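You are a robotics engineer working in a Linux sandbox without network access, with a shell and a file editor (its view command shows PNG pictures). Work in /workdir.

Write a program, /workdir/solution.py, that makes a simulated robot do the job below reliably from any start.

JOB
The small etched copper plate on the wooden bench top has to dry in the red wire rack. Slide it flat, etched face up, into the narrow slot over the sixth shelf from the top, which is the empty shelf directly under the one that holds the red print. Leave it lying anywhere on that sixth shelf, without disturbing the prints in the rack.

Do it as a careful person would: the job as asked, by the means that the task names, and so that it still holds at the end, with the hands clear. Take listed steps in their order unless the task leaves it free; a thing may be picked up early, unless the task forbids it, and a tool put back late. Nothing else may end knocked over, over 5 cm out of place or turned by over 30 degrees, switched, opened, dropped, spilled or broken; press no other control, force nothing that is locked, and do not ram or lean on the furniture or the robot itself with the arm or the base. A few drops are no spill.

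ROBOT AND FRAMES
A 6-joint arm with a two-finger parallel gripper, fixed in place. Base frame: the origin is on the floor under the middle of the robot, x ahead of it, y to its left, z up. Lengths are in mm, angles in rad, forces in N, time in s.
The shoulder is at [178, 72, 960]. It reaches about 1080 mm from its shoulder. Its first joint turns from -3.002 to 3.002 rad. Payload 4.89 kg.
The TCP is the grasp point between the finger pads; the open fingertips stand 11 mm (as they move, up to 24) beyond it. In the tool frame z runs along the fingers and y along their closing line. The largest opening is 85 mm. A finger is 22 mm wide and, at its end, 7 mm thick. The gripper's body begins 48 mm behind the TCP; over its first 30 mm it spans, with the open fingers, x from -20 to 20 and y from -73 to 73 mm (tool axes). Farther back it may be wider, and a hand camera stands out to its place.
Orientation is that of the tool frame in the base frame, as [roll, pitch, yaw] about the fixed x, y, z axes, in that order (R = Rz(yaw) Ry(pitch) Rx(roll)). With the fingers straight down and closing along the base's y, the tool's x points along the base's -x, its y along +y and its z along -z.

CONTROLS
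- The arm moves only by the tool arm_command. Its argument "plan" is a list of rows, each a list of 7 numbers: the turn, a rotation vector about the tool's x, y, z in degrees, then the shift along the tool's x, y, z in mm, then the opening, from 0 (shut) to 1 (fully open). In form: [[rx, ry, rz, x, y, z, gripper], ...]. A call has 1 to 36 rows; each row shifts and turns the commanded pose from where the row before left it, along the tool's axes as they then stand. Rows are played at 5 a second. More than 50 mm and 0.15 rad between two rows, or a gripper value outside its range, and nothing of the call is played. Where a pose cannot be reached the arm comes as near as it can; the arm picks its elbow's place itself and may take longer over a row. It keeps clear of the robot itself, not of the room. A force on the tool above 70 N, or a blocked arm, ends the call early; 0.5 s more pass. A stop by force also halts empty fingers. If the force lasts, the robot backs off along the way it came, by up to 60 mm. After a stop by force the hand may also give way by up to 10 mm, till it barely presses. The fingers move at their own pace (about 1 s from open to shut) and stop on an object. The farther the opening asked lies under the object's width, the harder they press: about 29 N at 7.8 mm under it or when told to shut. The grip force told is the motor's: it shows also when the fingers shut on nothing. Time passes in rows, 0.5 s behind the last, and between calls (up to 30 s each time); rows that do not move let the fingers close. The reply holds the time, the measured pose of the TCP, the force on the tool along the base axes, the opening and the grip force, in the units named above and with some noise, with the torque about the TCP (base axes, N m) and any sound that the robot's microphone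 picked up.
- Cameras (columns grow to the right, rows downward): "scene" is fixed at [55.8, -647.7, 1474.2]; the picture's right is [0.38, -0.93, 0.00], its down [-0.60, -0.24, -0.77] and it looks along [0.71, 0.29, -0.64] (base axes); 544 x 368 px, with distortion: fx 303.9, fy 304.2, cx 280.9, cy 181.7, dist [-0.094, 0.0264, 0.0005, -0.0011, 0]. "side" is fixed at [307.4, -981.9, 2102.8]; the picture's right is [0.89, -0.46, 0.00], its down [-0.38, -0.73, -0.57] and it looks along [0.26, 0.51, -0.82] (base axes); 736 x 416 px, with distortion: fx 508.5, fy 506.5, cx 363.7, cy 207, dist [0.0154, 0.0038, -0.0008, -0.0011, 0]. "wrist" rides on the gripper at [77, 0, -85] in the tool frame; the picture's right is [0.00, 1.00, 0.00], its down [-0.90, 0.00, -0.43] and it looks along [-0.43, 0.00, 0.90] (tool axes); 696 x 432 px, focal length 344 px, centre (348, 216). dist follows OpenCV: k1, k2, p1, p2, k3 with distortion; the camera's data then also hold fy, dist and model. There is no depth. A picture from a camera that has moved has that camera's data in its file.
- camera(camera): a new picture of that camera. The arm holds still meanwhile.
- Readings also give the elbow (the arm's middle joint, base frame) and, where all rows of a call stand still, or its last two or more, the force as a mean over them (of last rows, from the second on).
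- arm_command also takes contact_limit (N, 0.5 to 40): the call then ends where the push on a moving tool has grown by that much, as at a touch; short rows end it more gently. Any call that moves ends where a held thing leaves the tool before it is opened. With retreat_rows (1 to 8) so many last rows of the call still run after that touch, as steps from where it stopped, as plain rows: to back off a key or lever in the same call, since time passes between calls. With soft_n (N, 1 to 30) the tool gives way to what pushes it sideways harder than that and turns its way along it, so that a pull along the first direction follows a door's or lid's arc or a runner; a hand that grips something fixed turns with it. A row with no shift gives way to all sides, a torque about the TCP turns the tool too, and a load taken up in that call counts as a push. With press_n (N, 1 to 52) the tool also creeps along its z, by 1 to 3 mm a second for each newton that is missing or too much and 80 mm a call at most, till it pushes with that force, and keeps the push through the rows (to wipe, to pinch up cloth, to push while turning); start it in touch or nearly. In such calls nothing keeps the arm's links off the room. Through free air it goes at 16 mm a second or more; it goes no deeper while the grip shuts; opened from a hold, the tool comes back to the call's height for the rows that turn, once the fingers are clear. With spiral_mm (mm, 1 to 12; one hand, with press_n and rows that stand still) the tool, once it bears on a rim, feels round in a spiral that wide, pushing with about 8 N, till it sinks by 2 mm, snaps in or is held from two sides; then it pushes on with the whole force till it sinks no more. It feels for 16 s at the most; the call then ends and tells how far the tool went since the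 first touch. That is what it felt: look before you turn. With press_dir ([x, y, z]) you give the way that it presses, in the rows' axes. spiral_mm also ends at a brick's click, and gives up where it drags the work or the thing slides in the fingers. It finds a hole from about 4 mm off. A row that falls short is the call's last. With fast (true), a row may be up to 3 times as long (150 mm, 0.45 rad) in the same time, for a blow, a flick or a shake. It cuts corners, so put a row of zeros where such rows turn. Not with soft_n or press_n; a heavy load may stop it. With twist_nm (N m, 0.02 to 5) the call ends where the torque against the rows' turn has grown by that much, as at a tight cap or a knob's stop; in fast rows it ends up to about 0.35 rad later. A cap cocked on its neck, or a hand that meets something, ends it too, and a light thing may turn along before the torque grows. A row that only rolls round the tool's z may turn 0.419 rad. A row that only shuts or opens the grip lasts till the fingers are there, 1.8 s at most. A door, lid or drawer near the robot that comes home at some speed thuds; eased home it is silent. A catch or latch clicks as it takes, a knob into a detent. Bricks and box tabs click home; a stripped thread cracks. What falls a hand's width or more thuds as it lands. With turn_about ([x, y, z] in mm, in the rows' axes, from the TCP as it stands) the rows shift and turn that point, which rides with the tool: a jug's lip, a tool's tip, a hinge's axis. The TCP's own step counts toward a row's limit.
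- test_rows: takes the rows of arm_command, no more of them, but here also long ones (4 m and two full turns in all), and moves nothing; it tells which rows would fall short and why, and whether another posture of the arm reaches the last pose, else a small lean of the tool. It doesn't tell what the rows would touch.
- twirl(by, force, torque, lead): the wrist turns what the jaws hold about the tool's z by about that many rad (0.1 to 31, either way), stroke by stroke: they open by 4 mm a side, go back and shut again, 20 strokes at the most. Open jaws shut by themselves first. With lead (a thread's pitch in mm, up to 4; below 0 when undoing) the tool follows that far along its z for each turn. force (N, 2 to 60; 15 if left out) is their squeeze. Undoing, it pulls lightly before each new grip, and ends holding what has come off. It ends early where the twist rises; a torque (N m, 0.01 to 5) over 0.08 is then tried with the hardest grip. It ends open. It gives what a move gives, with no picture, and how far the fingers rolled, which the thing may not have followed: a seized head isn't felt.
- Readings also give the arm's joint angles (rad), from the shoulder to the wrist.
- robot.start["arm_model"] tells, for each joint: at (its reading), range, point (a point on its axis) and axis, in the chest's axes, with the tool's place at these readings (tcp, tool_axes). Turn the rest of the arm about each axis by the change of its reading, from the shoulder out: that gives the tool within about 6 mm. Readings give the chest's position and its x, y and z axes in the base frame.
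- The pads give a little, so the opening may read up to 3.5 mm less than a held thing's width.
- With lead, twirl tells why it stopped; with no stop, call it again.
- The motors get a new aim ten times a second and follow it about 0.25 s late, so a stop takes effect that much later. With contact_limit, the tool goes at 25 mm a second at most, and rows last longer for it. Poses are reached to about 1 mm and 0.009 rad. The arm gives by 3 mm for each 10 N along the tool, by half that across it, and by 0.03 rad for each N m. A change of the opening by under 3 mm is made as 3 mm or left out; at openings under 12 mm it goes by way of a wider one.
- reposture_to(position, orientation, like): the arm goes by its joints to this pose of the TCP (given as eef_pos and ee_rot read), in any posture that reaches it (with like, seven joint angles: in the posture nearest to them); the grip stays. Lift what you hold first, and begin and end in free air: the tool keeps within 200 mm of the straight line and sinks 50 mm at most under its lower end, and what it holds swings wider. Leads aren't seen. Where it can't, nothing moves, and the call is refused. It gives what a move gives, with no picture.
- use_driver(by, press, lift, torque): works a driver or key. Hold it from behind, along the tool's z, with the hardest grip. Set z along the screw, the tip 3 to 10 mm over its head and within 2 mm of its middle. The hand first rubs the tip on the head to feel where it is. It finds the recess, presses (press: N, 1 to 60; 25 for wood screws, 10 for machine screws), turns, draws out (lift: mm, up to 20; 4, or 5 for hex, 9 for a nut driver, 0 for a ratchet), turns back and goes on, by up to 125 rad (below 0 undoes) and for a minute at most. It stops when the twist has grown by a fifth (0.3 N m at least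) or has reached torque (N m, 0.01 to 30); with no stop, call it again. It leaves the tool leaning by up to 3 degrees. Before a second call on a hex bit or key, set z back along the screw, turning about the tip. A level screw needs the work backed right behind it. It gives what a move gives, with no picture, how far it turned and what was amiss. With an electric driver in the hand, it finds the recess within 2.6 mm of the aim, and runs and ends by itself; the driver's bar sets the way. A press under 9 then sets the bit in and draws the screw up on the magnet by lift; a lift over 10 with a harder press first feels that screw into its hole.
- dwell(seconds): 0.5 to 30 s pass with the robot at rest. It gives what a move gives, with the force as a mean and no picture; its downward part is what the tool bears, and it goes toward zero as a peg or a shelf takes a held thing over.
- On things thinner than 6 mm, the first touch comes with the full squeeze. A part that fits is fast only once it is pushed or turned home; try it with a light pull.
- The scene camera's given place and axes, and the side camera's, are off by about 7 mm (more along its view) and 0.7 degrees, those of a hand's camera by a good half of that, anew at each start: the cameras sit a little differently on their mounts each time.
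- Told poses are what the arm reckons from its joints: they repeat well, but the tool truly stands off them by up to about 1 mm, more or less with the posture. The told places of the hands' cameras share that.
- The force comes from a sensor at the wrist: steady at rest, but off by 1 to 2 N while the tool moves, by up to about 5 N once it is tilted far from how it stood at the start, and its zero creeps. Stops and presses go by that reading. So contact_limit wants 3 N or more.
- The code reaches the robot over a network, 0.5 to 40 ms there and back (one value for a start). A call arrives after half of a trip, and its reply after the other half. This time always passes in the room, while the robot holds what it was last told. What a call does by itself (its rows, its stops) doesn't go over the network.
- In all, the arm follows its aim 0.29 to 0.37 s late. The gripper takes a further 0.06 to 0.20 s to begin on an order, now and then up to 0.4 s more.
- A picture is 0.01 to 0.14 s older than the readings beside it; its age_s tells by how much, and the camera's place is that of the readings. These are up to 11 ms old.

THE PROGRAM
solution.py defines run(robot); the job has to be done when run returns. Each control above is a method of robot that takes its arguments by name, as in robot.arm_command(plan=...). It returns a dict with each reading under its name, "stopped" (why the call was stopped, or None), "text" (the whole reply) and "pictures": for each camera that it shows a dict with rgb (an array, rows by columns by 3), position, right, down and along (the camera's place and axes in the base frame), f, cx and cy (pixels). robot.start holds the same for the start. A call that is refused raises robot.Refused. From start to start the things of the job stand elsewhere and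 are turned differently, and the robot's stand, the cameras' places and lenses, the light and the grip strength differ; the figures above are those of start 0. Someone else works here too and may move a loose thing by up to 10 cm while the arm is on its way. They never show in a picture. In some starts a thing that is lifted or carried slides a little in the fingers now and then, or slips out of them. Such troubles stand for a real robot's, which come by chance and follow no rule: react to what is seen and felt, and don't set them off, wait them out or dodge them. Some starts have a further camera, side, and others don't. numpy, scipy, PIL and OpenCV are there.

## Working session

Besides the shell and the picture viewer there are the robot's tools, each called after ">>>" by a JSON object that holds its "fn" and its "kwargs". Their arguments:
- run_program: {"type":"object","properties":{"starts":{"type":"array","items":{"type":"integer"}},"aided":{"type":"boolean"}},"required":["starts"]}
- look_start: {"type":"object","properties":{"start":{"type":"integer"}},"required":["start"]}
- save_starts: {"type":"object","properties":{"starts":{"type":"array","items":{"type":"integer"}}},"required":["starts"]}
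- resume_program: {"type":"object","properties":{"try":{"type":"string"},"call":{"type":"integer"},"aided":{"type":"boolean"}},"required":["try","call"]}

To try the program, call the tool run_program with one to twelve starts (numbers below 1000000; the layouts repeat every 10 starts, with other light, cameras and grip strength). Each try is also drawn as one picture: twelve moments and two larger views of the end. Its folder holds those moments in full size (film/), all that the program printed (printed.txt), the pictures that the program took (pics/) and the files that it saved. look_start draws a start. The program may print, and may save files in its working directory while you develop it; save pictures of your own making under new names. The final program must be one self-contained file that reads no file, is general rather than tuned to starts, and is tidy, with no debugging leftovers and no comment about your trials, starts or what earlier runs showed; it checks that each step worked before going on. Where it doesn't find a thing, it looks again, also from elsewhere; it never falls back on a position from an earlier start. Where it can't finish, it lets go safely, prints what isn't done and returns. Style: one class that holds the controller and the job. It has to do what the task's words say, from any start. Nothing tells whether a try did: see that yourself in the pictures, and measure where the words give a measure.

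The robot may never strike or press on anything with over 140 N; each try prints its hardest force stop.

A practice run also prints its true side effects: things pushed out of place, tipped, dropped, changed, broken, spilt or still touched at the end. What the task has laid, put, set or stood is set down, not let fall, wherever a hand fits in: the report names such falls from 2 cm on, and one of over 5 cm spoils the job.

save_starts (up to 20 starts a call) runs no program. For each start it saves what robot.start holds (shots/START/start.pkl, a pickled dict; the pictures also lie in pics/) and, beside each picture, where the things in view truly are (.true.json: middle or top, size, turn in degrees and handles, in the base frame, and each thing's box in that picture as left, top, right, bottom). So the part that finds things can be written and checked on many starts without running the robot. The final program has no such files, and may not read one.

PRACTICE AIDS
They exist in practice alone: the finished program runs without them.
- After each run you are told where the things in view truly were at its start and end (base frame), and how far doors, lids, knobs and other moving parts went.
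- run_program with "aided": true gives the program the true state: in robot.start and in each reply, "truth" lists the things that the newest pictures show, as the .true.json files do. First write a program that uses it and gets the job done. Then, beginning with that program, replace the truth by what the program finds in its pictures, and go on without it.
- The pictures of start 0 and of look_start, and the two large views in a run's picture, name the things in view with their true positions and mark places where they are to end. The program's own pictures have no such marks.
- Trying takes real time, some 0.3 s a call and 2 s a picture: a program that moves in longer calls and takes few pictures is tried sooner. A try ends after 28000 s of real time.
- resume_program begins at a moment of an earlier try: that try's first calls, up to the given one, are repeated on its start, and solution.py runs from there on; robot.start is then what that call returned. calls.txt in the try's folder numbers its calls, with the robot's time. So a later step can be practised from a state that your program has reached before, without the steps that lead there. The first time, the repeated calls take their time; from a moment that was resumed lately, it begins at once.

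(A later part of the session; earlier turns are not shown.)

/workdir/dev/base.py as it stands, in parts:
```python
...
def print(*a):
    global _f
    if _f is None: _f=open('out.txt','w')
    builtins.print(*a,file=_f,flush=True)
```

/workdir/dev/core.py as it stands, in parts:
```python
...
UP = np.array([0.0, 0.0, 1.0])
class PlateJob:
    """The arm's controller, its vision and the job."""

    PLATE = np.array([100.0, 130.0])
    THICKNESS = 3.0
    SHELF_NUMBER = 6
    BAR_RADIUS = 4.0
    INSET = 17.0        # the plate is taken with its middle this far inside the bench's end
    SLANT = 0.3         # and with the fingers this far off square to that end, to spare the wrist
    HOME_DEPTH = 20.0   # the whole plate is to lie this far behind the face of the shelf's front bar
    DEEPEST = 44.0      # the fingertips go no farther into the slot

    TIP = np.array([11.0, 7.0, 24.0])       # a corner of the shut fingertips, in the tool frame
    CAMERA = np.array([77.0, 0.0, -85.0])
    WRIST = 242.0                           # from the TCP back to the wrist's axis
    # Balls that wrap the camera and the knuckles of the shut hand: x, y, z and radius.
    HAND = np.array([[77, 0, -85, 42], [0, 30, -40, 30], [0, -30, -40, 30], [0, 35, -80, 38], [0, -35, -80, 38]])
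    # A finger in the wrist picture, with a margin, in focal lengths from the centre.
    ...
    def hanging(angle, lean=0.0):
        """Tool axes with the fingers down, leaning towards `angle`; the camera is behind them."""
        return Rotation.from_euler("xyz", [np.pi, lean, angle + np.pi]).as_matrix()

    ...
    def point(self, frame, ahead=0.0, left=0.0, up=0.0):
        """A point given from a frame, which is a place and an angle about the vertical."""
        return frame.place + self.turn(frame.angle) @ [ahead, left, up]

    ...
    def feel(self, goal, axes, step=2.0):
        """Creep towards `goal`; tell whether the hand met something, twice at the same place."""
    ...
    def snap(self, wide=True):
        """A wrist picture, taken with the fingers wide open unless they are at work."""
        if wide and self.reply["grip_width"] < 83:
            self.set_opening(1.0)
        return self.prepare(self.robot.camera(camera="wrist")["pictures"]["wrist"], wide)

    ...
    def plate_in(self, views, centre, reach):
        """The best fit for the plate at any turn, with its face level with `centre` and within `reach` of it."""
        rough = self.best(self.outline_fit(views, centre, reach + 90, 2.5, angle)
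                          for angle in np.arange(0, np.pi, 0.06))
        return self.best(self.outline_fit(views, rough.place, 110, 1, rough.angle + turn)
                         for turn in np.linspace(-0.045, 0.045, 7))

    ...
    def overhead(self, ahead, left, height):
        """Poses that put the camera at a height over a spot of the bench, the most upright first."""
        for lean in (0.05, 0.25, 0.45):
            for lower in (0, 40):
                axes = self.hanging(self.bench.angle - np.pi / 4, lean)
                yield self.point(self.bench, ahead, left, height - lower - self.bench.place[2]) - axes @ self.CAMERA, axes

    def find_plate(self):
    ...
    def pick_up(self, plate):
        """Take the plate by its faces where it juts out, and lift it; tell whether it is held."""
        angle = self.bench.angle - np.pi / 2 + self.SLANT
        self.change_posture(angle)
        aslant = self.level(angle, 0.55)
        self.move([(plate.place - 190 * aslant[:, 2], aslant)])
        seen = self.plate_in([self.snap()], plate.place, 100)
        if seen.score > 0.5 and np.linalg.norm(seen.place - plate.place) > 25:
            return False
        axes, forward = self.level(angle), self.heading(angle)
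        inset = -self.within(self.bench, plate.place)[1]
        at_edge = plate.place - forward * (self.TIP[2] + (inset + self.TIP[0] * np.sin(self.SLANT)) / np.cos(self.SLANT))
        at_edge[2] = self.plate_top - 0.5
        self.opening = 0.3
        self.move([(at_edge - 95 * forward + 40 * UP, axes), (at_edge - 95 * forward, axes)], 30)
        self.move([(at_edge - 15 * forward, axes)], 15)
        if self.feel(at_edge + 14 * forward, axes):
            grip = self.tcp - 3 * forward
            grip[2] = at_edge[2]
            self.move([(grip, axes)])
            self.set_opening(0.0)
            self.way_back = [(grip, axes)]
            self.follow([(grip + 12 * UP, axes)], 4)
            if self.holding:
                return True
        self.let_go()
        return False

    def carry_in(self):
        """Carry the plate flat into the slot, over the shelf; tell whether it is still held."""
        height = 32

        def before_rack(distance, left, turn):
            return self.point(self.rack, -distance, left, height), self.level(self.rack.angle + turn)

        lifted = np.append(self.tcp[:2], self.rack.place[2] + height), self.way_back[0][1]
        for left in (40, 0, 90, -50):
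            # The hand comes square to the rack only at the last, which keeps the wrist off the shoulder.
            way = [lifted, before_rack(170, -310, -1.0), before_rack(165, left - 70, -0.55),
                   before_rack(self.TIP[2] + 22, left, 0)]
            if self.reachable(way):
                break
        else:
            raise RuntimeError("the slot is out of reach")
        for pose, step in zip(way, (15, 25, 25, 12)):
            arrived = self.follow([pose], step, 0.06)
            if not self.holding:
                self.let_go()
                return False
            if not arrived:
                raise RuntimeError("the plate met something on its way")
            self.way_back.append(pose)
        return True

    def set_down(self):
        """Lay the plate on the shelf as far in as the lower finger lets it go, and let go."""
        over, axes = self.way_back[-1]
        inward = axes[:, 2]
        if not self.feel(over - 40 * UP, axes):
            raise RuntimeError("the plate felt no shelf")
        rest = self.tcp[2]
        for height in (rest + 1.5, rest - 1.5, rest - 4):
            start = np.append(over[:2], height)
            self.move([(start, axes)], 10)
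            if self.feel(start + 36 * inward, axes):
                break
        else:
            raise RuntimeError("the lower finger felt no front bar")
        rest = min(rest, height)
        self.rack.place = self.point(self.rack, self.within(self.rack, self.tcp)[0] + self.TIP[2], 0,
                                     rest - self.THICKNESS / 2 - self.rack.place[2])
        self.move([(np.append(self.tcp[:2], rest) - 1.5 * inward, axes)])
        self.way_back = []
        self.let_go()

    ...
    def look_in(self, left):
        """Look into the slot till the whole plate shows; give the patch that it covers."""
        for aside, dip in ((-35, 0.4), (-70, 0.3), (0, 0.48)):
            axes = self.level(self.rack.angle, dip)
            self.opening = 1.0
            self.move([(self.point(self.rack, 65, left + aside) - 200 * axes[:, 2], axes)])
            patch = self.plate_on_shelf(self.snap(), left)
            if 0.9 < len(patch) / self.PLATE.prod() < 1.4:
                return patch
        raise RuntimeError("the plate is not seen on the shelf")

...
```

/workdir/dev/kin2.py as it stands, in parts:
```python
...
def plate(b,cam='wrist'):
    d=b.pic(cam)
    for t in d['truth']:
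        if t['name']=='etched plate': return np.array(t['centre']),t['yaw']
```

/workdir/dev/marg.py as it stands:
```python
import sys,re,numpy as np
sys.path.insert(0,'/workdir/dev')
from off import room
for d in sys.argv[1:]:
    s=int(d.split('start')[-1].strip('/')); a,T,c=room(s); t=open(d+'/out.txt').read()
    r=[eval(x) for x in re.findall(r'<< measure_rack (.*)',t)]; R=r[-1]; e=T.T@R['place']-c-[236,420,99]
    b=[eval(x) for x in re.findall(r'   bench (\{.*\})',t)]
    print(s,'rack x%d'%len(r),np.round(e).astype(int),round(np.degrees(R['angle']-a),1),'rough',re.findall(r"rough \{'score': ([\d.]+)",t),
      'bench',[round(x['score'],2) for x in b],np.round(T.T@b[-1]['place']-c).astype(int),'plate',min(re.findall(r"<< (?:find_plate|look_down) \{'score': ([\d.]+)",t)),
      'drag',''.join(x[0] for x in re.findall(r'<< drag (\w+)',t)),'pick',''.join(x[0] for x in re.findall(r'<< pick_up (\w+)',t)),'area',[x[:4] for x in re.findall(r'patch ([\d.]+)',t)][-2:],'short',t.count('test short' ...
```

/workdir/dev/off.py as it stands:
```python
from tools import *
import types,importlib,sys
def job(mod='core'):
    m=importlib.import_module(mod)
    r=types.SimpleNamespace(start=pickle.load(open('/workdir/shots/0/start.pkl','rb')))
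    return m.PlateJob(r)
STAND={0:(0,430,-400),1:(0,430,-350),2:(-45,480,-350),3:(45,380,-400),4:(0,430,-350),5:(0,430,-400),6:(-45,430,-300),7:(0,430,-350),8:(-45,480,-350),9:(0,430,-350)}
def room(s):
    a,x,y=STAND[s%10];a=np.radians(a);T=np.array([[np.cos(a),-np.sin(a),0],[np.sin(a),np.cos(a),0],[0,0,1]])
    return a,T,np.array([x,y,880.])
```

```bash
cd /workdir; cp dev/core.py dev/core_v3.py; python - <<'E'
p='dev/core.py'; s=open(p).read()
def rep(a,b):
    global s
    assert s.count(a)==1,a
    s=s.replace(a,b)
rep("before_rack(self.TIP[2] + 22, left, 0)]","before_rack(self.TIP[2] + self.STAND_OFF, left, 0)]")
rep("self.feel(start + 36 * inward, axes)","self.feel(start + (self.STAND_OFF + 22) * inward, axes)")
rep("    HOME_DEPTH = 20.0 ","    STAND_OFF = 32.0    # the fingertips stop this far before the shelf, to feel for it from there\n    HOME_DEPTH = 20.0 ")
rep("0.9 < len(patch)","0.8 < len(patch)")
rep("""        seen = self.plate_in([self.snap()], plate.place, 100)
        if seen.score > 0.5 and np.linalg.norm(seen.place - plate.place) > 25:
""","""        middle = np.append(plate.place[:2], self.plate_top)
        seen = self.plate_in([self.snap()], middle, 100)
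        if seen.score > 0.5 and np.linalg.norm(seen.place - middle) > 25:
""")
rep("""        at_edge = plate.place - forward * (self.TIP[2] + (inset + self.TIP[0] * np.sin(self.SLANT)) / np.cos(self.SLANT))
        at_edge[2] = self.plate_top - 0.5
""","""        overhang = (inset + self.TIP[0] * np.sin(self.SLANT)) / np.cos(self.SLANT)
        at_edge = middle - (self.TIP[2] + overhang) * forward - 0.5 * UP
""")
rep("""        for lean in (0.05, 0.25, 0.45):
            for lower in (0, 40):
                axes = self.hanging(self.bench.angle - np.pi / 4, lean)
                yield self.point(self.bench, ahead, left, height - lower - self.bench.place[2]) - axes @ self.CAMERA, axes
""","""        spot = self.point(self.bench, ahead, left, height - self.bench.place[2])
        for lean in (0.05, 0.25, 0.45):
            axes = self.hanging(self.bench.angle - np.pi / 4, lean)
            for lower in (0, 40):
                yield spot - lower * UP - axes @ self.CAMERA, axes
""")
s=s.replace("overhang = (inset","to_edge = (inset").replace("(self.TIP[2] + overhang)","(self.TIP[2] + to_edge)")
open(p,'w').write(s)
E
awk 'length>120{print FILENAME": "FNR": "length}' dev/core.py; python -m pyflakes dev/core.py 2>&1 | head; cat dev/core.py dev/hook.py > solution.py; python -c "import ast;ast.parse(open('solution.py').read())"; grep -n -A8 ">> pick_up" runs/017_start85/out.txt | cut -c1-220 | head -40
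```

```text
python3.13: No module named pyflakes
69:>> pick_up 
70->> change_posture -1.3
71-54 arm_ 10  t 57.0 p [216.2, -309.8, 1059.4] F [0.3, -0.2, 0.3] T [0.05, 0.03, 0.0] w 85.0 0.0 q [-1.5, -0.41, 0.0, 2.11, 1.7, 1.57, -0.0]   
72-55 repo 0  t 60.1 p [440.1, -281.3, 1200.0] F [-1.7, 2.7, -0.1] T [-0.04, 0.01, -0.33] w 85.0 0.1 q [-1.5, -0.41, 0.0, 2.1, 0.12, -0.37, 1.56]   
73-56 arm_ 8  t 62.4 p [280.8, -440.7, 1199.2] F [-1.7, 0.6, -1.4] T [-0.2, -0.01, 0.13] w 85.0 0.0 q [-1.5, -0.41, 0.0, 2.11, 0.13, -1.34, 1.57]   
74-57 arm_ 9  t 64.8 p [517.8, -266.2, 972.4] F [-1.6, -0.2, -1.1] T [-0.13, -0.11, 0.14] w 85.0 0.0 q [-0.51, 0.25, 0.0, 1.84, -0.18, -2.2, 2.04]   
75-58 pic 14
76-      truth [565.0, -417.0, 881.0] -118.0 0
77-<< plate_in {'score': 0.531, 'place': [576.794, -434.007, 872.0], 'angle': 1.08}
--
135:>> pick_up 
136->> change_posture -1.3
137-101 arm_ 10  t 125.8 p [216.9, -309.9, 1060.6] F [0.0, 0.0, 0.3] T [0.02, 0.0, -0.02] w 85.0 0.0 q [-1.5, -0.41, 0.0, 2.1, 1.7, 1.57, 0.0]   
138-102 repo 0  t 128.8 p [440.7, -281.6, 1199.8] F [-2.2, 2.8, -0.1] T [-0.03, 0.01, -0.35] w 85.0 0.1 q [-1.5, -0.41, 0.0, 2.11, 0.13, -0.37, 1.57]   
139-103 arm_ 8  t 131.1 p [280.0, -439.8, 1200.0] F [-1.7, 0.9, -1.3] T [-0.18, 0.0, 0.09] w 85.0 0.0 q [-1.51, -0.42, 0.0, 2.11, 0.13, -1.33, 1.57]   
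140-104 arm_ 9  t 133.6 p [532.4, -266.6, 971.1] F [-1.3, 0.3, -1.1] T [-0.16, -0.09, 0.08] w 85.0 0.1 q [-0.49, 0.29, 0.0, 1.8, -0.2, -2.22, 2.06]   
141-105 pic 22
142-      truth [580.0, -417.0, 881.0] -119.0 0
143-<< plate_in {'score': 0.502, 'place': [591.894, -431.928, 872.0], 'angle': 1.035}
```

>>> {"fn": "run_program", "kwargs": {"starts": [100,101,102,103,104,105,106,107,108,109], "aided": false}}

```text
start 100: the program ran to its end; ended at 160 s after 118 calls; force stops 0; side effects: none; picture: runs/018_start100/film.png
truly, at the start (base frame, mm): etched plate middle [517.0, -641.0, 881.0], turned 64.0 degrees
truly, at the end (base frame, mm): etched plate middle [772.0, 59.0, 980.0], turned 144.0 degrees; drying rack sixth leaf top top [870.0, 20.0, 979.0], turned -90.0 degrees; mounted print middle [830.0, -56.0, 1065.0], turned -83.0 degrees; mounted print middle [830.0, 22.0, 1150.0], turned -87.0 degrees; mounted print middle [830.0, 71.0, 895.0], turned -96.0 degrees; drying rack fifth leaf middle [878.0, 20.0, 1060.0], turned to -0.0 degrees (shut 0.0, open 40.0); drying rack sixth leaf middle [878.0, 20.0, 975.0], turned to -0.0 degrees (shut 0.0, open 40.0); drying rack fourth leaf middle [878.0, 20.0, 1145.0], turned to -0.0 degrees (shut 0.0, open 40.0); drying rack seventh leaf middle [878.0, 20.0, 890.0], turned to -0.0 degrees (shut 0.0, open 40.0); drying rack third leaf middle [878.0, 20.0, 1230.0], turned to -0.0 degrees (shut 0.0, open 40.0); mounted print middle [830.0, -46.0, 1320.0], turned -88.0 degrees; drying rack eighth leaf middle [878.0, 20.0, 805.0], turned to -0.0 degrees (shut 0.0, open 40.0); drying rack second leaf middle [878.0, 20.0, 1315.0], turned to -0.0 degrees (shut 0.0, open 40.0)
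truly, parts that move: drying rack fourth leaf turns from 0 (shut) to 40 (open) degrees: -0 at the start, -0 to -0 on the way, -0 at the end; drying rack third leaf turns from 0 (shut) to 40 (open) degrees: -0 at the start, -0 to -0 on the way, -0 at the end; drying rack fifth leaf turns from 0 (shut) to 40 (open) degrees: -0 at the start, -0 to -0 on the way, -0 at the end; drying rack sixth leaf turns from 0 (shut) to 40 (open) degrees: -0 at the start, -0 to -0 on the way, -0 at the end; drying rack second leaf turns from 0 (shut) to 40 (open) degrees: -0 at the start, -0 to -0 on the way, -0 at the end; drying rack first leaf turns from 0 (shut) to 40 (open) degrees: -0 at the start, -0 to -0 on the way, -0 at the end; left hot plate heat dial turns from 210 (shut) to 0 (open) degrees: 210 at the start, 210 to 210 on the way, 210 at the end; right hot plate heat dial turns from 210 (shut) to 0 (open) degrees: 210 at the start, 210 to 210 on the way, 210 at the end
The plate lies on the sixth shelf.

start 101: the program ran to its end; ended at 172 s after 131 calls; force stops 0; side effects: none; picture: runs/018_start101/film.png
truly, at the start (base frame, mm): etched plate middle [609.0, -605.0, 881.0], turned 96.0 degrees; drying rack sixth leaf top top [870.0, 70.0, 979.0], turned -90.0 degrees; mounted print middle [830.0, 4.0, 1320.0], turned -88.0 degrees; mounted print middle [830.0, 72.0, 1150.0], turned -87.0 degrees; mounted print middle [830.0, -6.0, 1065.0], turned -83.0 degrees
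truly, at the end (base frame, mm): etched plate middle [752.0, 111.0, 980.0], turned 172.0 degrees; drying rack sixth leaf top top [870.0, 70.0, 979.0], turned -90.0 degrees; mounted print middle [830.0, -6.0, 1065.0], turned -83.0 degrees; mounted print middle [830.0, 72.0, 1150.0], turned -87.0 degrees; mounted print middle [830.0, 121.0, 895.0], turned -96.0 degrees; drying rack fifth leaf middle [878.0, 70.0, 1060.0], turned to -0.0 degrees (shut 0.0, open 40.0); drying rack sixth leaf middle [878.0, 70.0, 975.0], turned to -0.0 degrees (shut 0.0, open 40.0); drying rack fourth leaf middle [878.0, 70.0, 1145.0], turned to -0.0 degrees (shut 0.0, open 40.0); drying rack seventh leaf middle [878.0, 70.0, 890.0], turned to -0.0 degrees (shut 0.0, open 40.0); drying rack third leaf middle [878.0, 70.0, 1230.0], turned to -0.0 degrees (shut 0.0, open 40.0); mounted print middle [830.0, 4.0, 1320.0], turned -88.0 degrees; drying rack eighth leaf middle [878.0, 70.0, 805.0], turned to -0.0 degrees (shut 0.0, open 40.0); drying rack second leaf middle [878.0, 70.0, 1315.0], turned to -0.0 degrees (shut 0.0, open 40.0)
truly, parts that move: drying rack fourth leaf turns from 0 (shut) to 40 (open) degrees: -0 at the start, -0 to -0 on the way, -0 at the end; drying rack third leaf turns from 0 (shut) to 40 (open) degrees: -0 at the start, -0 to -0 on the way, -0 at the end; drying rack fifth leaf turns from 0 (shut) to 40 (open) degrees: -0 at the start, -0 to -0 on the way, -0 at the end; drying rack sixth leaf turns from 0 (shut) to 40 (open) degrees: -0 at the start, -0 to -0 on the way, -0 at the end; drying rack second leaf turns from 0 (shut) to 40 (open) degrees: -0 at the start, -0 to -0 on the way, -0 at the end; drying rack first leaf turns from 0 (shut) to 40 (open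) degrees: -0 at the start, -0 to -0 on the way, -0 at the end; left hot plate heat dial turns from 210 (shut) to 0 (open) degrees: 210 at the start, 210 to 210 on the way, 210 at the end; right hot plate heat dial turns from 210 (shut) to 0 (open) degrees: 210 at the start, 210 to 210 on the way, 210 at the end
The plate lies on the sixth shelf.

start 102: the program ran to its end; ended at 156 s after 118 calls; force stops 0; side effects: none; picture: runs/018_start102/film.png
truly, at the start (base frame, mm): etched plate middle [172.0, -854.0, 881.0], turned -46.0 degrees; drying rack sixth leaf top top [700.0, -601.0, 979.0], turned -135.0 degrees
truly, at the end (base frame, mm): etched plate middle [661.0, -503.0, 980.0], turned 34.0 degrees; drying rack sixth leaf top top [700.0, -601.0, 979.0], turned -135.0 degrees; mounted print middle [617.0, -627.0, 1065.0], turned -128.0 degrees; mounted print middle [673.0, -572.0, 1150.0], turned -132.0 degrees; mounted print middle [708.0, -537.0, 895.0], turned -141.0 degrees; drying rack fifth leaf middle [706.0, -607.0, 1060.0], turned to -0.0 degrees (shut 0.0, open 40.0); drying rack sixth leaf middle [706.0, -607.0, 975.0], turned to -0.0 degrees (shut 0.0, open 40.0); drying rack fourth leaf middle [706.0, -607.0, 1145.0], turned to -0.0 degrees (shut 0.0, open 40.0); drying rack seventh leaf middle [706.0, -607.0, 890.0], turned to -0.0 degrees (shut 0.0, open 40.0); drying rack third leaf middle [706.0, -607.0, 1230.0], turned to -0.0 degrees (shut 0.0, open 40.0); mounted print middle [624.0, -620.0, 1320.0], turned -133.0 degrees; drying rack eighth leaf middle [706.0, -607.0, 805.0], turned to -0.0 degrees (shut 0.0, open 40.0); drying rack second leaf middle [706.0, -607.0, 1315.0], turned to -0.0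 degrees (shut 0.0, open 40.0)
truly, parts that move: left hot plate heat dial turns from 210 (shut) to 0 (open) degrees: 210 at the start, 210 to 210 on the way, 210 at the end; right hot plate heat dial turns from 210 (shut) to 0 (open) degrees: 210 at the start, 210 to 210 on the way, 210 at the end; print bench proofs drawer slides from 0 (shut) to 466 (open) mm: 0 at the start, 0 to 0 on the way, 0 at the end; print bench mount card drawer slides from 0 (shut) to 466 (open) mm: 0 at the start, 0 to 0 on the way, 0 at the end; drying rack third leaf turns from 0 (shut) to 40 (open) degrees: -0 at the start, -0 to -0 on the way, -0 at the end; drying rack fourth leaf turns from 0 (shut) to 40 (open) degrees: -0 at the start, -0 to -0 on the way, -0 at the end; drying rack second leaf turns from 0 (shut) to 40 (open) degrees: -0 at the start, -0 to -0 on the way, -0 at the end; drying rack fifth leaf turns from 0 (shut) to 40 (open) degrees: -0 at the start, -0 to -0 on the way, -0 at the end
The plate lies on the sixth shelf.

start 103: the program ran to its end; ended at 169 s after 134 calls; force stops 0; side effects: none; picture: runs/018_start103/film.png
truly, at the start (base frame, mm): etched plate middle [789.0, -148.0, 881.0], turned -173.0 degrees
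truly, at the end (base frame, mm): etched plate middle [469.0, 536.0, 980.0], turned -121.0 degrees; drying rack sixth leaf top top [566.0, 594.0, 979.0], turned -45.0 degrees; mounted print middle [592.0, 512.0, 1065.0], turned -38.0 degrees; mounted print middle [536.0, 567.0, 1150.0], turned -42.0 degrees; mounted print middle [501.0, 602.0, 895.0], turned -51.0 degrees; drying rack fifth leaf middle [571.0, 600.0, 1060.0], turned to -0.0 degrees (shut 0.0, open 40.0); drying rack sixth leaf middle [571.0, 600.0, 975.0], turned to -0.0 degrees (shut 0.0, open 40.0); drying rack fourth leaf middle [571.0, 600.0, 1145.0], turned to -0.0 degrees (shut 0.0, open 40.0); drying rack seventh leaf middle [571.0, 600.0, 890.0], turned to -0.0 degrees (shut 0.0, open 40.0); drying rack third leaf middle [571.0, 600.0, 1230.0], turned to -0.0 degrees (shut 0.0, open 40.0); mounted print middle [585.0, 519.0, 1320.0], turned -43.0 degrees; drying rack eighth leaf middle [571.0, 600.0, 805.0], turned to -0.0 degrees (shut 0.0, open 40.0); drying rack second leaf middle [571.0, 600.0, 1315.0], turned to -0.0 degrees (shut 0.0, open 40.0)
truly, parts that move: drying rack fourth leaf turns from 0 (shut) to 40 (open) degrees: -0 at the start, -0 to -0 on the way, -0 at the end; drying rack third leaf turns from 0 (shut) to 40 (open) degrees: -0 at the start, -0 to -0 on the way, -0 at the end; drying rack fifth leaf turns from 0 (shut) to 40 (open) degrees: -0 at the start, -0 to -0 on the way, -0 at the end; drying rack second leaf turns from 0 (shut) to 40 (open) degrees: -0 at the start, -0 to -0 on the way, -0 at the end; drying rack sixth leaf turns from 0 (shut) to 40 (open) degrees: -0 at the start, -0 to -0 on the way, -0 at the end; drying rack first leaf turns from 0 (shut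) to 40 (open) degrees: -0 at the start, -0 to -0 on the way, -0 at the end; left hot plate heat dial turns from 210 (shut) to 0 (open) degrees: 210 at the start, 210 to 210 on the way, 210 at the end; right hot plate heat dial turns from 210 (shut) to 0 (open) degrees: 210 at the start, 210 to 210 on the way, 210 at the end
The plate lies on the sixth shelf.

start 104: the program ran to its end; ended at 147 s after 105 calls; force stops 0; side effects: none; picture: runs/018_start104/film.png
truly, at the start (base frame, mm): etched plate middle [524.0, -688.0, 881.0], turned -173.0 degrees; mounted print middle [830.0, 72.0, 1150.0], turned -87.0 degrees; mounted print middle [830.0, 3.0, 1320.0], turned -88.0 degrees; mounted print middle [830.0, -7.0, 1065.0], turned -83.0 degrees; drying rack third leaf middle [878.0, 70.0, 1230.0], turned to -0.0 degrees (shut 0.0, open 40.0); drying rack fourth leaf middle [878.0, 70.0, 1145.0], turned to -0.0 degrees (shut 0.0, open 40.0); drying rack second leaf middle [878.0, 70.0, 1315.0], turned to -0.0 degrees (shut 0.0, open 40.0); drying rack fifth leaf middle [878.0, 70.0, 1060.0], turned to -0.0 degrees (shut 0.0, open 40.0)
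truly, at the end (base frame, mm): etched plate middle [760.0, 109.0, 980.0], turned -99.0 degrees; drying rack sixth leaf top top [870.0, 70.0, 979.0], turned -90.0 degrees; mounted print middle [830.0, -7.0, 1065.0], turned -83.0 degrees; mounted print middle [830.0, 72.0, 1150.0], turned -87.0 degrees; mounted print middle [830.0, 121.0, 895.0], turned -96.0 degrees; drying rack fifth leaf middle [878.0, 70.0, 1060.0], turned to -0.0 degrees (shut 0.0, open 40.0); drying rack sixth leaf middle [878.0, 70.0, 975.0], turned to -0.0 degrees (shut 0.0, open 40.0); drying rack fourth leaf middle [878.0, 70.0, 1145.0], turned to -0.0 degrees (shut 0.0, open 40.0); drying rack seventh leaf middle [878.0, 70.0, 890.0], turned to -0.0 degrees (shut 0.0, open 40.0); drying rack third leaf middle [878.0, 70.0, 1230.0], turned to -0.0 degrees (shut 0.0, open 40.0); mounted print middle [830.0, 3.0, 1320.0], turned -88.0 degrees; drying rack eighth leaf middle [878.0, 70.0, 805.0], turned to -0.0 degrees (shut 0.0, open 40.0); drying rack second leaf middle [878.0, 70.0, 1315.0], turned to -0.0 degrees (shut 0.0, open 40.0)
truly, parts that move: drying rack third leaf turns from 0 (shut) to 40 (open) degrees: -0 at the start, -0 to -0 on the way, -0 at the end; drying rack fourth leaf turns from 0 (shut) to 40 (open) degrees: -0 at the start, -0 to -0 on the way, -0 at the end; drying rack second leaf turns from 0 (shut) to 40 (open) degrees: -0 at the start, -0 to -0 on the way, -0 at the end; drying rack fifth leaf turns from 0 (shut) to 40 (open) degrees: -0 at the start, -0 to -0 on the way, -0 at the end; drying rack sixth leaf turns from 0 (shut) to 40 (open) degrees: -0 at the start, -0 to -0 on the way, -0 at the end; drying rack first leaf turns from 0 (shut) to 40 (open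) degrees: -0 at the start, -0 to -0 on the way, -0 at the end; left hot plate heat dial turns from 210 (shut) to 0 (open) degrees: 210 at the start, 210 to 210 on the way, 210 at the end; right hot plate heat dial turns from 210 (shut) to 0 (open) degrees: 210 at the start, 210 to 210 on the way, 210 at the end
The plate lies on the sixth shelf.

start 105: the program ran to its end; ended at 134 s after 103 calls; force stops 0; side effects: none; picture: runs/018_start105/film.png
truly, at the start (base frame, mm): etched plate middle [566.0, -555.0, 881.0], turned -118.0 degrees
truly, at the end (base frame, mm): etched plate middle [770.0, 60.0, 980.0], turned -45.0 degrees; drying rack sixth leaf top top [870.0, 20.0, 979.0], turned -90.0 degrees; mounted print middle [830.0, -57.0, 1065.0], turned -83.0 degrees; mounted print middle [830.0, 22.0, 1150.0], turned -87.0 degrees; mounted print middle [830.0, 71.0, 895.0], turned -96.0 degrees; drying rack fifth leaf middle [878.0, 20.0, 1060.0], turned to -0.0 degrees (shut 0.0, open 40.0); drying rack sixth leaf middle [878.0, 20.0, 975.0], turned to -0.0 degrees (shut 0.0, open 40.0); drying rack fourth leaf middle [878.0, 20.0, 1145.0], turned to -0.0 degrees (shut 0.0, open 40.0); drying rack seventh leaf middle [878.0, 20.0, 890.0], turned to -0.0 degrees (shut 0.0, open 40.0); drying rack third leaf middle [878.0, 20.0, 1230.0], turned to -0.0 degrees (shut 0.0, open 40.0); mounted print middle [830.0, -47.0, 1320.0], turned -88.0 degrees; drying rack eighth leaf middle [878.0, 20.0, 805.0], turned to -0.0 degrees (shut 0.0, open 40.0); drying rack second leaf middle [878.0, 20.0, 1315.0], turned to -0.0 degrees (shut 0.0, open 40.0)
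truly, parts that move: drying rack fourth leaf turns from 0 (shut) to 40 (open) degrees: -0 at the start, -0 to -0 on the way, -0 at the end; drying rack third leaf turns from 0 (shut) to 40 (open) degrees: -0 at the start, -0 to -0 on the way, -0 at the end; drying rack fifth leaf turns from 0 (shut) to 40 (open) degrees: -0 at the start, -0 to -0 on the way, -0 at the end; drying rack sixth leaf turns from 0 (shut) to 40 (open) degrees: -0 at the start, -0 to -0 on the way, -0 at the end; drying rack second leaf turns from 0 (shut) to 40 (open) degrees: -0 at the start, -0 to -0 on the way, -0 at the end; drying rack first leaf turns from 0 (shut) to 40 (open) degrees: -0 at the start, -0 to -0 on the way, -0 at the end; left hot plate heat dial turns from 210 (shut) to 0 (open) degrees: 210 at the start, 210 to 210 on the way, 210 at the end; right hot plate heat dial turns from 210 (shut) to 0 (open) degrees: 210 at the start, 210 to 210 on the way, 210 at the end
The plate lies on the sixth shelf.

start 106: the program ran to its end; ended at 158 s after 122 calls; force stops 0; side effects: none; picture: runs/018_start106/film.png
truly, at the start (base frame, mm): etched plate middle [49.0, -747.0, 881.0], turned -103.0 degrees; drying rack sixth leaf top top [700.0, -530.0, 979.0], turned -135.0 degrees; mounted print middle [673.0, -501.0, 1150.0], turned -132.0 degrees; mounted print middle [618.0, -556.0, 1065.0], turned -128.0 degrees; drying rack fourth leaf middle [706.0, -536.0, 1145.0], turned to -0.0 degrees (shut 0.0, open 40.0); drying rack third leaf middle [706.0, -536.0, 1230.0], turned to -0.0 degrees (shut 0.0, open 40.0); mounted print middle [625.0, -549.0, 1320.0], turned -133.0 degrees; drying rack fifth leaf middle [706.0, -536.0, 1060.0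], turned to -0.0 degrees (shut 0.0, open 40.0); drying rack second leaf middle [706.0, -536.0, 1315.0], turned to -0.0 degrees (shut 0.0, open 40.0); drying rack sixth leaf middle [706.0, -536.0, 975.0], turned to -0.0 degrees (shut 0.0, open 40.0); mounted print middle [708.0, -466.0, 895.0], turned -141.0 degrees; drying rack first leaf middle [706.0, -536.0, 1400.0], turned to -0.0 degrees (shut 0.0, open 40.0); drying rack seventh leaf middle [706.0, -536.0, 890.0], turned to -0.0 degrees (shut 0.0, open 40.0)
truly, at the end (base frame, mm): etched plate middle [638.0, -412.0, 980.0], turned -44.0 degrees; drying rack sixth leaf top top [700.0, -530.0, 979.0], turned -135.0 degrees; mounted print middle [618.0, -556.0, 1065.0], turned -128.0 degrees; mounted print middle [673.0, -501.0, 1150.0], turned -132.0 degrees; mounted print middle [708.0, -466.0, 895.0], turned -141.0 degrees; drying rack fifth leaf middle [706.0, -536.0, 1060.0], turned to -0.0 degrees (shut 0.0, open 40.0); drying rack sixth leaf middle [706.0, -536.0, 975.0], turned to -0.0 degrees (shut 0.0, open 40.0); drying rack fourth leaf middle [706.0, -536.0, 1145.0], turned to -0.0 degrees (shut 0.0, open 40.0); drying rack seventh leaf middle [706.0, -536.0, 890.0], turned to -0.0 degrees (shut 0.0, open 40.0); drying rack third leaf middle [706.0, -536.0, 1230.0], turned to -0.0 degrees (shut 0.0, open 40.0); mounted print middle [625.0, -549.0, 1320.0], turned -133.0 degrees; drying rack eighth leaf middle [706.0, -536.0, 805.0], turned to -0.0 degrees (shut 0.0, open 40.0); drying rack second leaf middle [706.0, -536.0, 1315.0], turned to -0.0 degrees (shut 0.0, open 40.0)
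truly, parts that move: drying rack fourth leaf turns from 0 (shut) to 40 (open) degrees: -0 at the start, -0 to -0 on the way, -0 at the end; drying rack third leaf turns from 0 (shut) to 40 (open) degrees: -0 at the start, -0 to -0 on the way, -0 at the end; drying rack fifth leaf turns from 0 (shut) to 40 (open) degrees: -0 at the start, -0 to -0 on the way, -0 at the end; drying rack second leaf turns from 0 (shut) to 40 (open) degrees: -0 at the start, -0 to -0 on the way, -0 at the end; drying rack sixth leaf turns from 0 (shut) to 40 (open) degrees: -0 at the start, -0 to -0 on the way, -0 at the end; drying rack first leaf turns from 0 (shut) to 40 (open) degrees: -0 at the start, -0 to -0 on the way, -0 at the end; drying rack seventh leaf turns from 0 (shut) to 40 (open) degrees: -0 at the start, -0 to -0 on the way, -0 at the end; left hot plate heat dial turns from 210 (shut) to 0 (open) degrees: 210 at the start, 210 to 210 on the way, 210 at the end
The plate lies on the sixth shelf.

start 107: the program ran to its end; ended at 188 s after 164 calls; force stops 0; side effects: none; picture: runs/018_start107/film.png
truly, at the start (base frame, mm): etched plate middle [708.0, -597.0, 881.0], turned 179.0 degrees; drying rack sixth leaf top top [870.0, 70.0, 979.0], turned -90.0 degrees; mounted print middle [830.0, 72.0, 1150.0], turned -87.0 degrees
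truly, at the end (base frame, mm): etched plate middle [775.0, 108.0, 980.0], turned -109.0 degrees; drying rack sixth leaf top top [870.0, 70.0, 979.0], turned -90.0 degrees; mounted print middle [830.0, -7.0, 1065.0], turned -83.0 degrees; mounted print middle [830.0, 72.0, 1150.0], turned -87.0 degrees; mounted print middle [830.0, 121.0, 895.0], turned -96.0 degrees; drying rack fifth leaf middle [878.0, 70.0, 1060.0], turned to -0.0 degrees (shut 0.0, open 40.0); drying rack sixth leaf middle [878.0, 70.0, 975.0], turned to -0.0 degrees (shut 0.0, open 40.0); drying rack fourth leaf middle [878.0, 70.0, 1145.0], turned to -0.0 degrees (shut 0.0, open 40.0); drying rack seventh leaf middle [878.0, 70.0, 890.0], turned to -0.0 degrees (shut 0.0, open 40.0); drying rack third leaf middle [878.0, 70.0, 1230.0], turned to -0.0 degrees (shut 0.0, open 40.0); mounted print middle [830.0, 3.0, 1320.0], turned -88.0 degrees; drying rack eighth leaf middle [878.0, 70.0, 805.0], turned to -0.0 degrees (shut 0.0, open 40.0); drying rack second leaf middle [878.0, 70.0, 1315.0], turned to -0.0 degrees (shut 0.0, open 40.0)
truly, parts that move: drying rack fourth leaf turns from 0 (shut) to 40 (open) degrees: -0 at the start, -0 to -0 on the way, -0 at the end; drying rack third leaf turns from 0 (shut) to 40 (open) degrees: -0 at the start, -0 to -0 on the way, -0 at the end; drying rack fifth leaf turns from 0 (shut) to 40 (open) degrees: -0 at the start, -0 to -0 on the way, -0 at the end; drying rack sixth leaf turns from 0 (shut) to 40 (open) degrees: -0 at the start, -0 to -0 on the way, -0 at the end; drying rack second leaf turns from 0 (shut) to 40 (open) degrees: -0 at the start, -0 to -0 on the way, -0 at the end; drying rack first leaf turns from 0 (shut) to 40 (open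) degrees: -0 at the start, -0 to -0 on the way, -0 at the end; left hot plate heat dial turns from 210 (shut) to 0 (open) degrees: 210 at the start, 210 to 210 on the way, 210 at the end; right hot plate heat dial turns from 210 (shut) to 0 (open) degrees: 210 at the start, 210 to 210 on the way, 210 at the end
The plate lies on the sixth shelf.

start 108: the program ran to its end; ended at 155 s after 119 calls; force stops 0; side effects: none; picture: runs/018_start108/film.png
truly, at the start (base frame, mm): etched plate middle [10.0, -847.0, 881.0], turned -133.0 degrees
truly, at the end (base frame, mm): etched plate middle [647.0, -492.0, 980.0], turned -55.0 degrees; drying rack sixth leaf top top [700.0, -601.0, 979.0], turned -135.0 degrees; mounted print middle [618.0, -627.0, 1065.0], turned -128.0 degrees; mounted print middle [673.0, -571.0, 1150.0], turned -132.0 degrees; mounted print middle [708.0, -537.0, 895.0], turned -141.0 degrees; drying rack fifth leaf middle [706.0, -607.0, 1060.0], turned to -0.0 degrees (shut 0.0, open 40.0); drying rack sixth leaf middle [706.0, -607.0, 975.0], turned to -0.0 degrees (shut 0.0, open 40.0); drying rack fourth leaf middle [706.0, -607.0, 1145.0], turned to -0.0 degrees (shut 0.0, open 40.0); drying rack seventh leaf middle [706.0, -607.0, 890.0], turned to -0.0 degrees (shut 0.0, open 40.0); drying rack third leaf middle [706.0, -607.0, 1230.0], turned to -0.0 degrees (shut 0.0, open 40.0); mounted print middle [625.0, -620.0, 1320.0], turned -133.0 degrees; drying rack eighth leaf middle [706.0, -607.0, 805.0], turned to -0.0 degrees (shut 0.0, open 40.0); drying rack second leaf middle [706.0, -607.0, 1315.0], turned to -0.0 degrees (shut 0.0, open 40.0)
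truly, parts that move: left hot plate heat dial turns from 210 (shut) to 0 (open) degrees: 210 at the start, 210 to 210 on the way, 210 at the end; right hot plate heat dial turns from 210 (shut) to 0 (open) degrees: 210 at the start, 210 to 210 on the way, 210 at the end; print bench proofs drawer slides from 0 (shut) to 466 (open) mm: 0 at the start, 0 to 0 on the way, 0 at the end; brayer roller turns from 0 (shut) to 360 (open) degrees: -0.5 at the start, -0.5 to -0.5 on the way, -0.5 at the end; print bench mount card drawer slides from 0 (shut) to 466 (open) mm: 0 at the start, 0 to 0 on the way, 0 at the end; drying rack third leaf turns from 0 (shut) to 40 (open) degrees: -0 at the start, -0 to -0 on the way, -0 at the end; drying rack fourth leaf turns from 0 (shut) to 40 (open) degrees: -0 at the start, -0 to -0 on the way, -0 at the end; drying rack second leaf turns from 0 (shut) to 40 (open) degrees: -0 at the start, -0 to -0 on the way, -0 at the end
The plate lies on the sixth shelf.

start 109: the program ran to its end; ended at 136 s after 104 calls; force stops 0; side effects: none; picture: runs/018_start109/film.png
truly, at the start (base frame, mm): etched plate middle [622.0, -414.0, 881.0], turned -168.0 degrees; drying rack sixth leaf top top [870.0, 70.0, 979.0], turned -90.0 degrees
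truly, at the end (base frame, mm): etched plate middle [757.0, 113.0, 980.0], turned -91.0 degrees; drying rack sixth leaf top top [870.0, 70.0, 979.0], turned -90.0 degrees; mounted print middle [830.0, -6.0, 1065.0], turned -83.0 degrees; mounted print middle [830.0, 72.0, 1150.0], turned -87.0 degrees; mounted print middle [830.0, 121.0, 895.0], turned -96.0 degrees; drying rack fifth leaf middle [878.0, 70.0, 1060.0], turned to -0.0 degrees (shut 0.0, open 40.0); drying rack sixth leaf middle [878.0, 70.0, 975.0], turned to -0.0 degrees (shut 0.0, open 40.0); drying rack fourth leaf middle [878.0, 70.0, 1145.0], turned to -0.0 degrees (shut 0.0, open 40.0); drying rack seventh leaf middle [878.0, 70.0, 890.0], turned to -0.0 degrees (shut 0.0, open 40.0); drying rack third leaf middle [878.0, 70.0, 1230.0], turned to -0.0 degrees (shut 0.0, open 40.0); mounted print middle [830.0, 4.0, 1320.0], turned -88.0 degrees; drying rack eighth leaf middle [878.0, 70.0, 805.0], turned to -0.0 degrees (shut 0.0, open 40.0); drying rack second leaf middle [878.0, 70.0, 1315.0], turned to -0.0 degrees (shut 0.0, open 40.0)
truly, parts that move: drying rack fourth leaf turns from 0 (shut) to 40 (open) degrees: -0 at the start, -0 to -0 on the way, -0 at the end; drying rack third leaf turns from 0 (shut) to 40 (open) degrees: -0 at the start, -0 to -0 on the way, -0 at the end; drying rack fifth leaf turns from 0 (shut) to 40 (open) degrees: -0 at the start, -0 to -0 on the way, -0 at the end; drying rack sixth leaf turns from 0 (shut) to 40 (open) degrees: -0 at the start, -0 to -0 on the way, -0 at the end; drying rack second leaf turns from 0 (shut) to 40 (open) degrees: -0 at the start, -0 to -0 on the way, -0 at the end; drying rack first leaf turns from 0 (shut) to 40 (open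) degrees: -0 at the start, -0 to -0 on the way, -0 at the end; left hot plate heat dial turns from 210 (shut) to 0 (open) degrees: 210 at the start, 210 to 210 on the way, 210 at the end; right hot plate heat dial turns from 210 (shut) to 0 (open) degrees: 210 at the start, 210 to 210 on the way, 210 at the end
The plate lies on the sixth shelf.
```

```bash
cd /workdir; cat > dev/endchk.py <<'E'
import sys,numpy as np
sys.path.insert(0,'/workdir/dev')
from off import room
for item in sys.argv[1:]:
    s,x,y,z,yaw=map(float,item.split(',')); a,T,c=room(int(s))
    p=T.T@np.array([x,y,z])-c-[236,420,0]; w=np.radians(yaw)-a
    print(int(s),'near edge behind bar face %.0f'%(p[0]-50*abs(np.cos(w))-65*abs(np.sin(w))),'side room %.0f'%(240-abs(p[1])-65*abs(np.cos(w))-50*abs(np.sin(w))),'z',z)
E
python dev/endchk.py 100,772,59,980,144 101,752,111,980,172 102,661,-503,980,34 103,469,536,980,-121 104,760,109,980,-99 105,770,60,980,-45 106,638,-412,980,-44 107,775,108,980,-109 108,647,-492,980,-55 109,757,113,980,-91; python dev/marg.py runs/018_*; for d in runs/018_*; do echo $d $(grep -h "<< plate_in" $d/out.txt | sed "s/.*'score': \([0-9.]*\).*/\1/" | tr '\n' ' ') strokes $(grep -c ">> stroke" $d/out.txt) edge $(grep -c ">> push_edge" $d/out.txt); done
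```

```text
100 near edge behind bar face 27 side room 119 z 980.0
101 near edge behind bar face 27 side room 128 z 980.0
102 near edge behind bar face 34 side room 137 z 980.0
103 near edge behind bar face 30 side room 137 z 980.0
104 near edge behind bar face 22 side room 141 z 980.0
105 near edge behind bar face 23 side room 119 z 980.0
106 near edge behind bar face 25 side room 134 z 980.0
107 near edge behind bar face 31 side room 134 z 980.0
108 near edge behind bar face 29 side room 128 z 980.0
109 near edge behind bar face 25 side room 146 z 980.0
100 rack x1 [ 6  0 -1] 0.0 rough ['0.616'] bench [0.4] [ 2 -2 -6] plate 0.98 drag T pick T area ['1.14', '1.16'] short 0 False False
101 rack x1 [ 4  2 -3] -0.4 rough ['0.665'] bench [0.47] [ 2 -2 -1] plate 0.751 drag FT pick T area ['1.14', '1.13'] short 0 False False
102 rack x1 [12  1 -4] -0.3 rough ['0.549'] bench [0.47] [ 4 -1 -1] plate 0.821 drag T pick T area ['1.05', '1.06'] short 2 False False
103 rack x1 [ 6 -5  4] 0.3 rough ['0.663'] bench [0.46] [ 6 -6 -5] plate 0.941 drag FT pick T area ['1.12', '1.12'] short 0 False False
104 rack x1 [-9 -2  0] -0.9 rough ['0.751'] bench [0.65] [-4 -1  6] plate 0.922 drag T pick T area ['1.24', '1.22'] short 0 False False
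105 rack x1 [ 7 -3 -2] -0.2 rough ['0.606'] bench [0.49] [-3 -4 -5] plate 0.94 drag T pick T area ['1.15', '1.17'] short 0 False False
106 rack x1 [-3  3  0] -0.4 rough ['0.624'] bench [0.59] [1 2 0] plate 0.765 drag FT pick T area ['1.09', '1.06'] short 1 False False
107 rack x1 [8 0 1] -1.0 rough ['0.748'] bench [0.61] [ 3 -6 -5] plate 0.936 drag FTT pick T area ['1.17', '1.18'] short 16 False False
108 rack x1 [16 -5 -5] -0.1 rough ['0.541'] bench [0.49] [ 1 -5 -5] plate 0.937 drag T pick T area ['1.21', '1.17'] short 2 False False
109 rack x1 [-2  0  0] -0.2 rough ['0.652'] bench [0.42] [0 2 1] plate 0.914 drag T pick T area ['1.21', '1.16'] short 0 False False
runs/018_start100 1.0 1.007 0.98 1.002 strokes 2 edge 1
runs/018_start101 0.932 0.996 0.751 0.993 0.996 0.941 strokes 2 edge 1
runs/018_start102 0.821 0.822 0.932 0.967 strokes 2 edge 1
runs/018_start103 0.949 0.966 0.941 0.965 0.981 0.727 strokes 2 edge 1
runs/018_start104 0.922 0.976 0.961 0.746 strokes 1 edge 1
runs/018_start105 0.94 0.989 0.974 0.778 strokes 1 edge 1
runs/018_start106 0.895 0.975 0.765 0.974 0.999 0.906 strokes 1 edge 1
runs/018_start107 0.952 0.984 0.936 0.982 0.991 0.989 0.76 strokes 2 edge 1
runs/018_start108 0.937 0.99 0.963 0.924 strokes 2 edge 1
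runs/018_start109 0.914 0.992 0.99 0.82 strokes 1 edge 1
```

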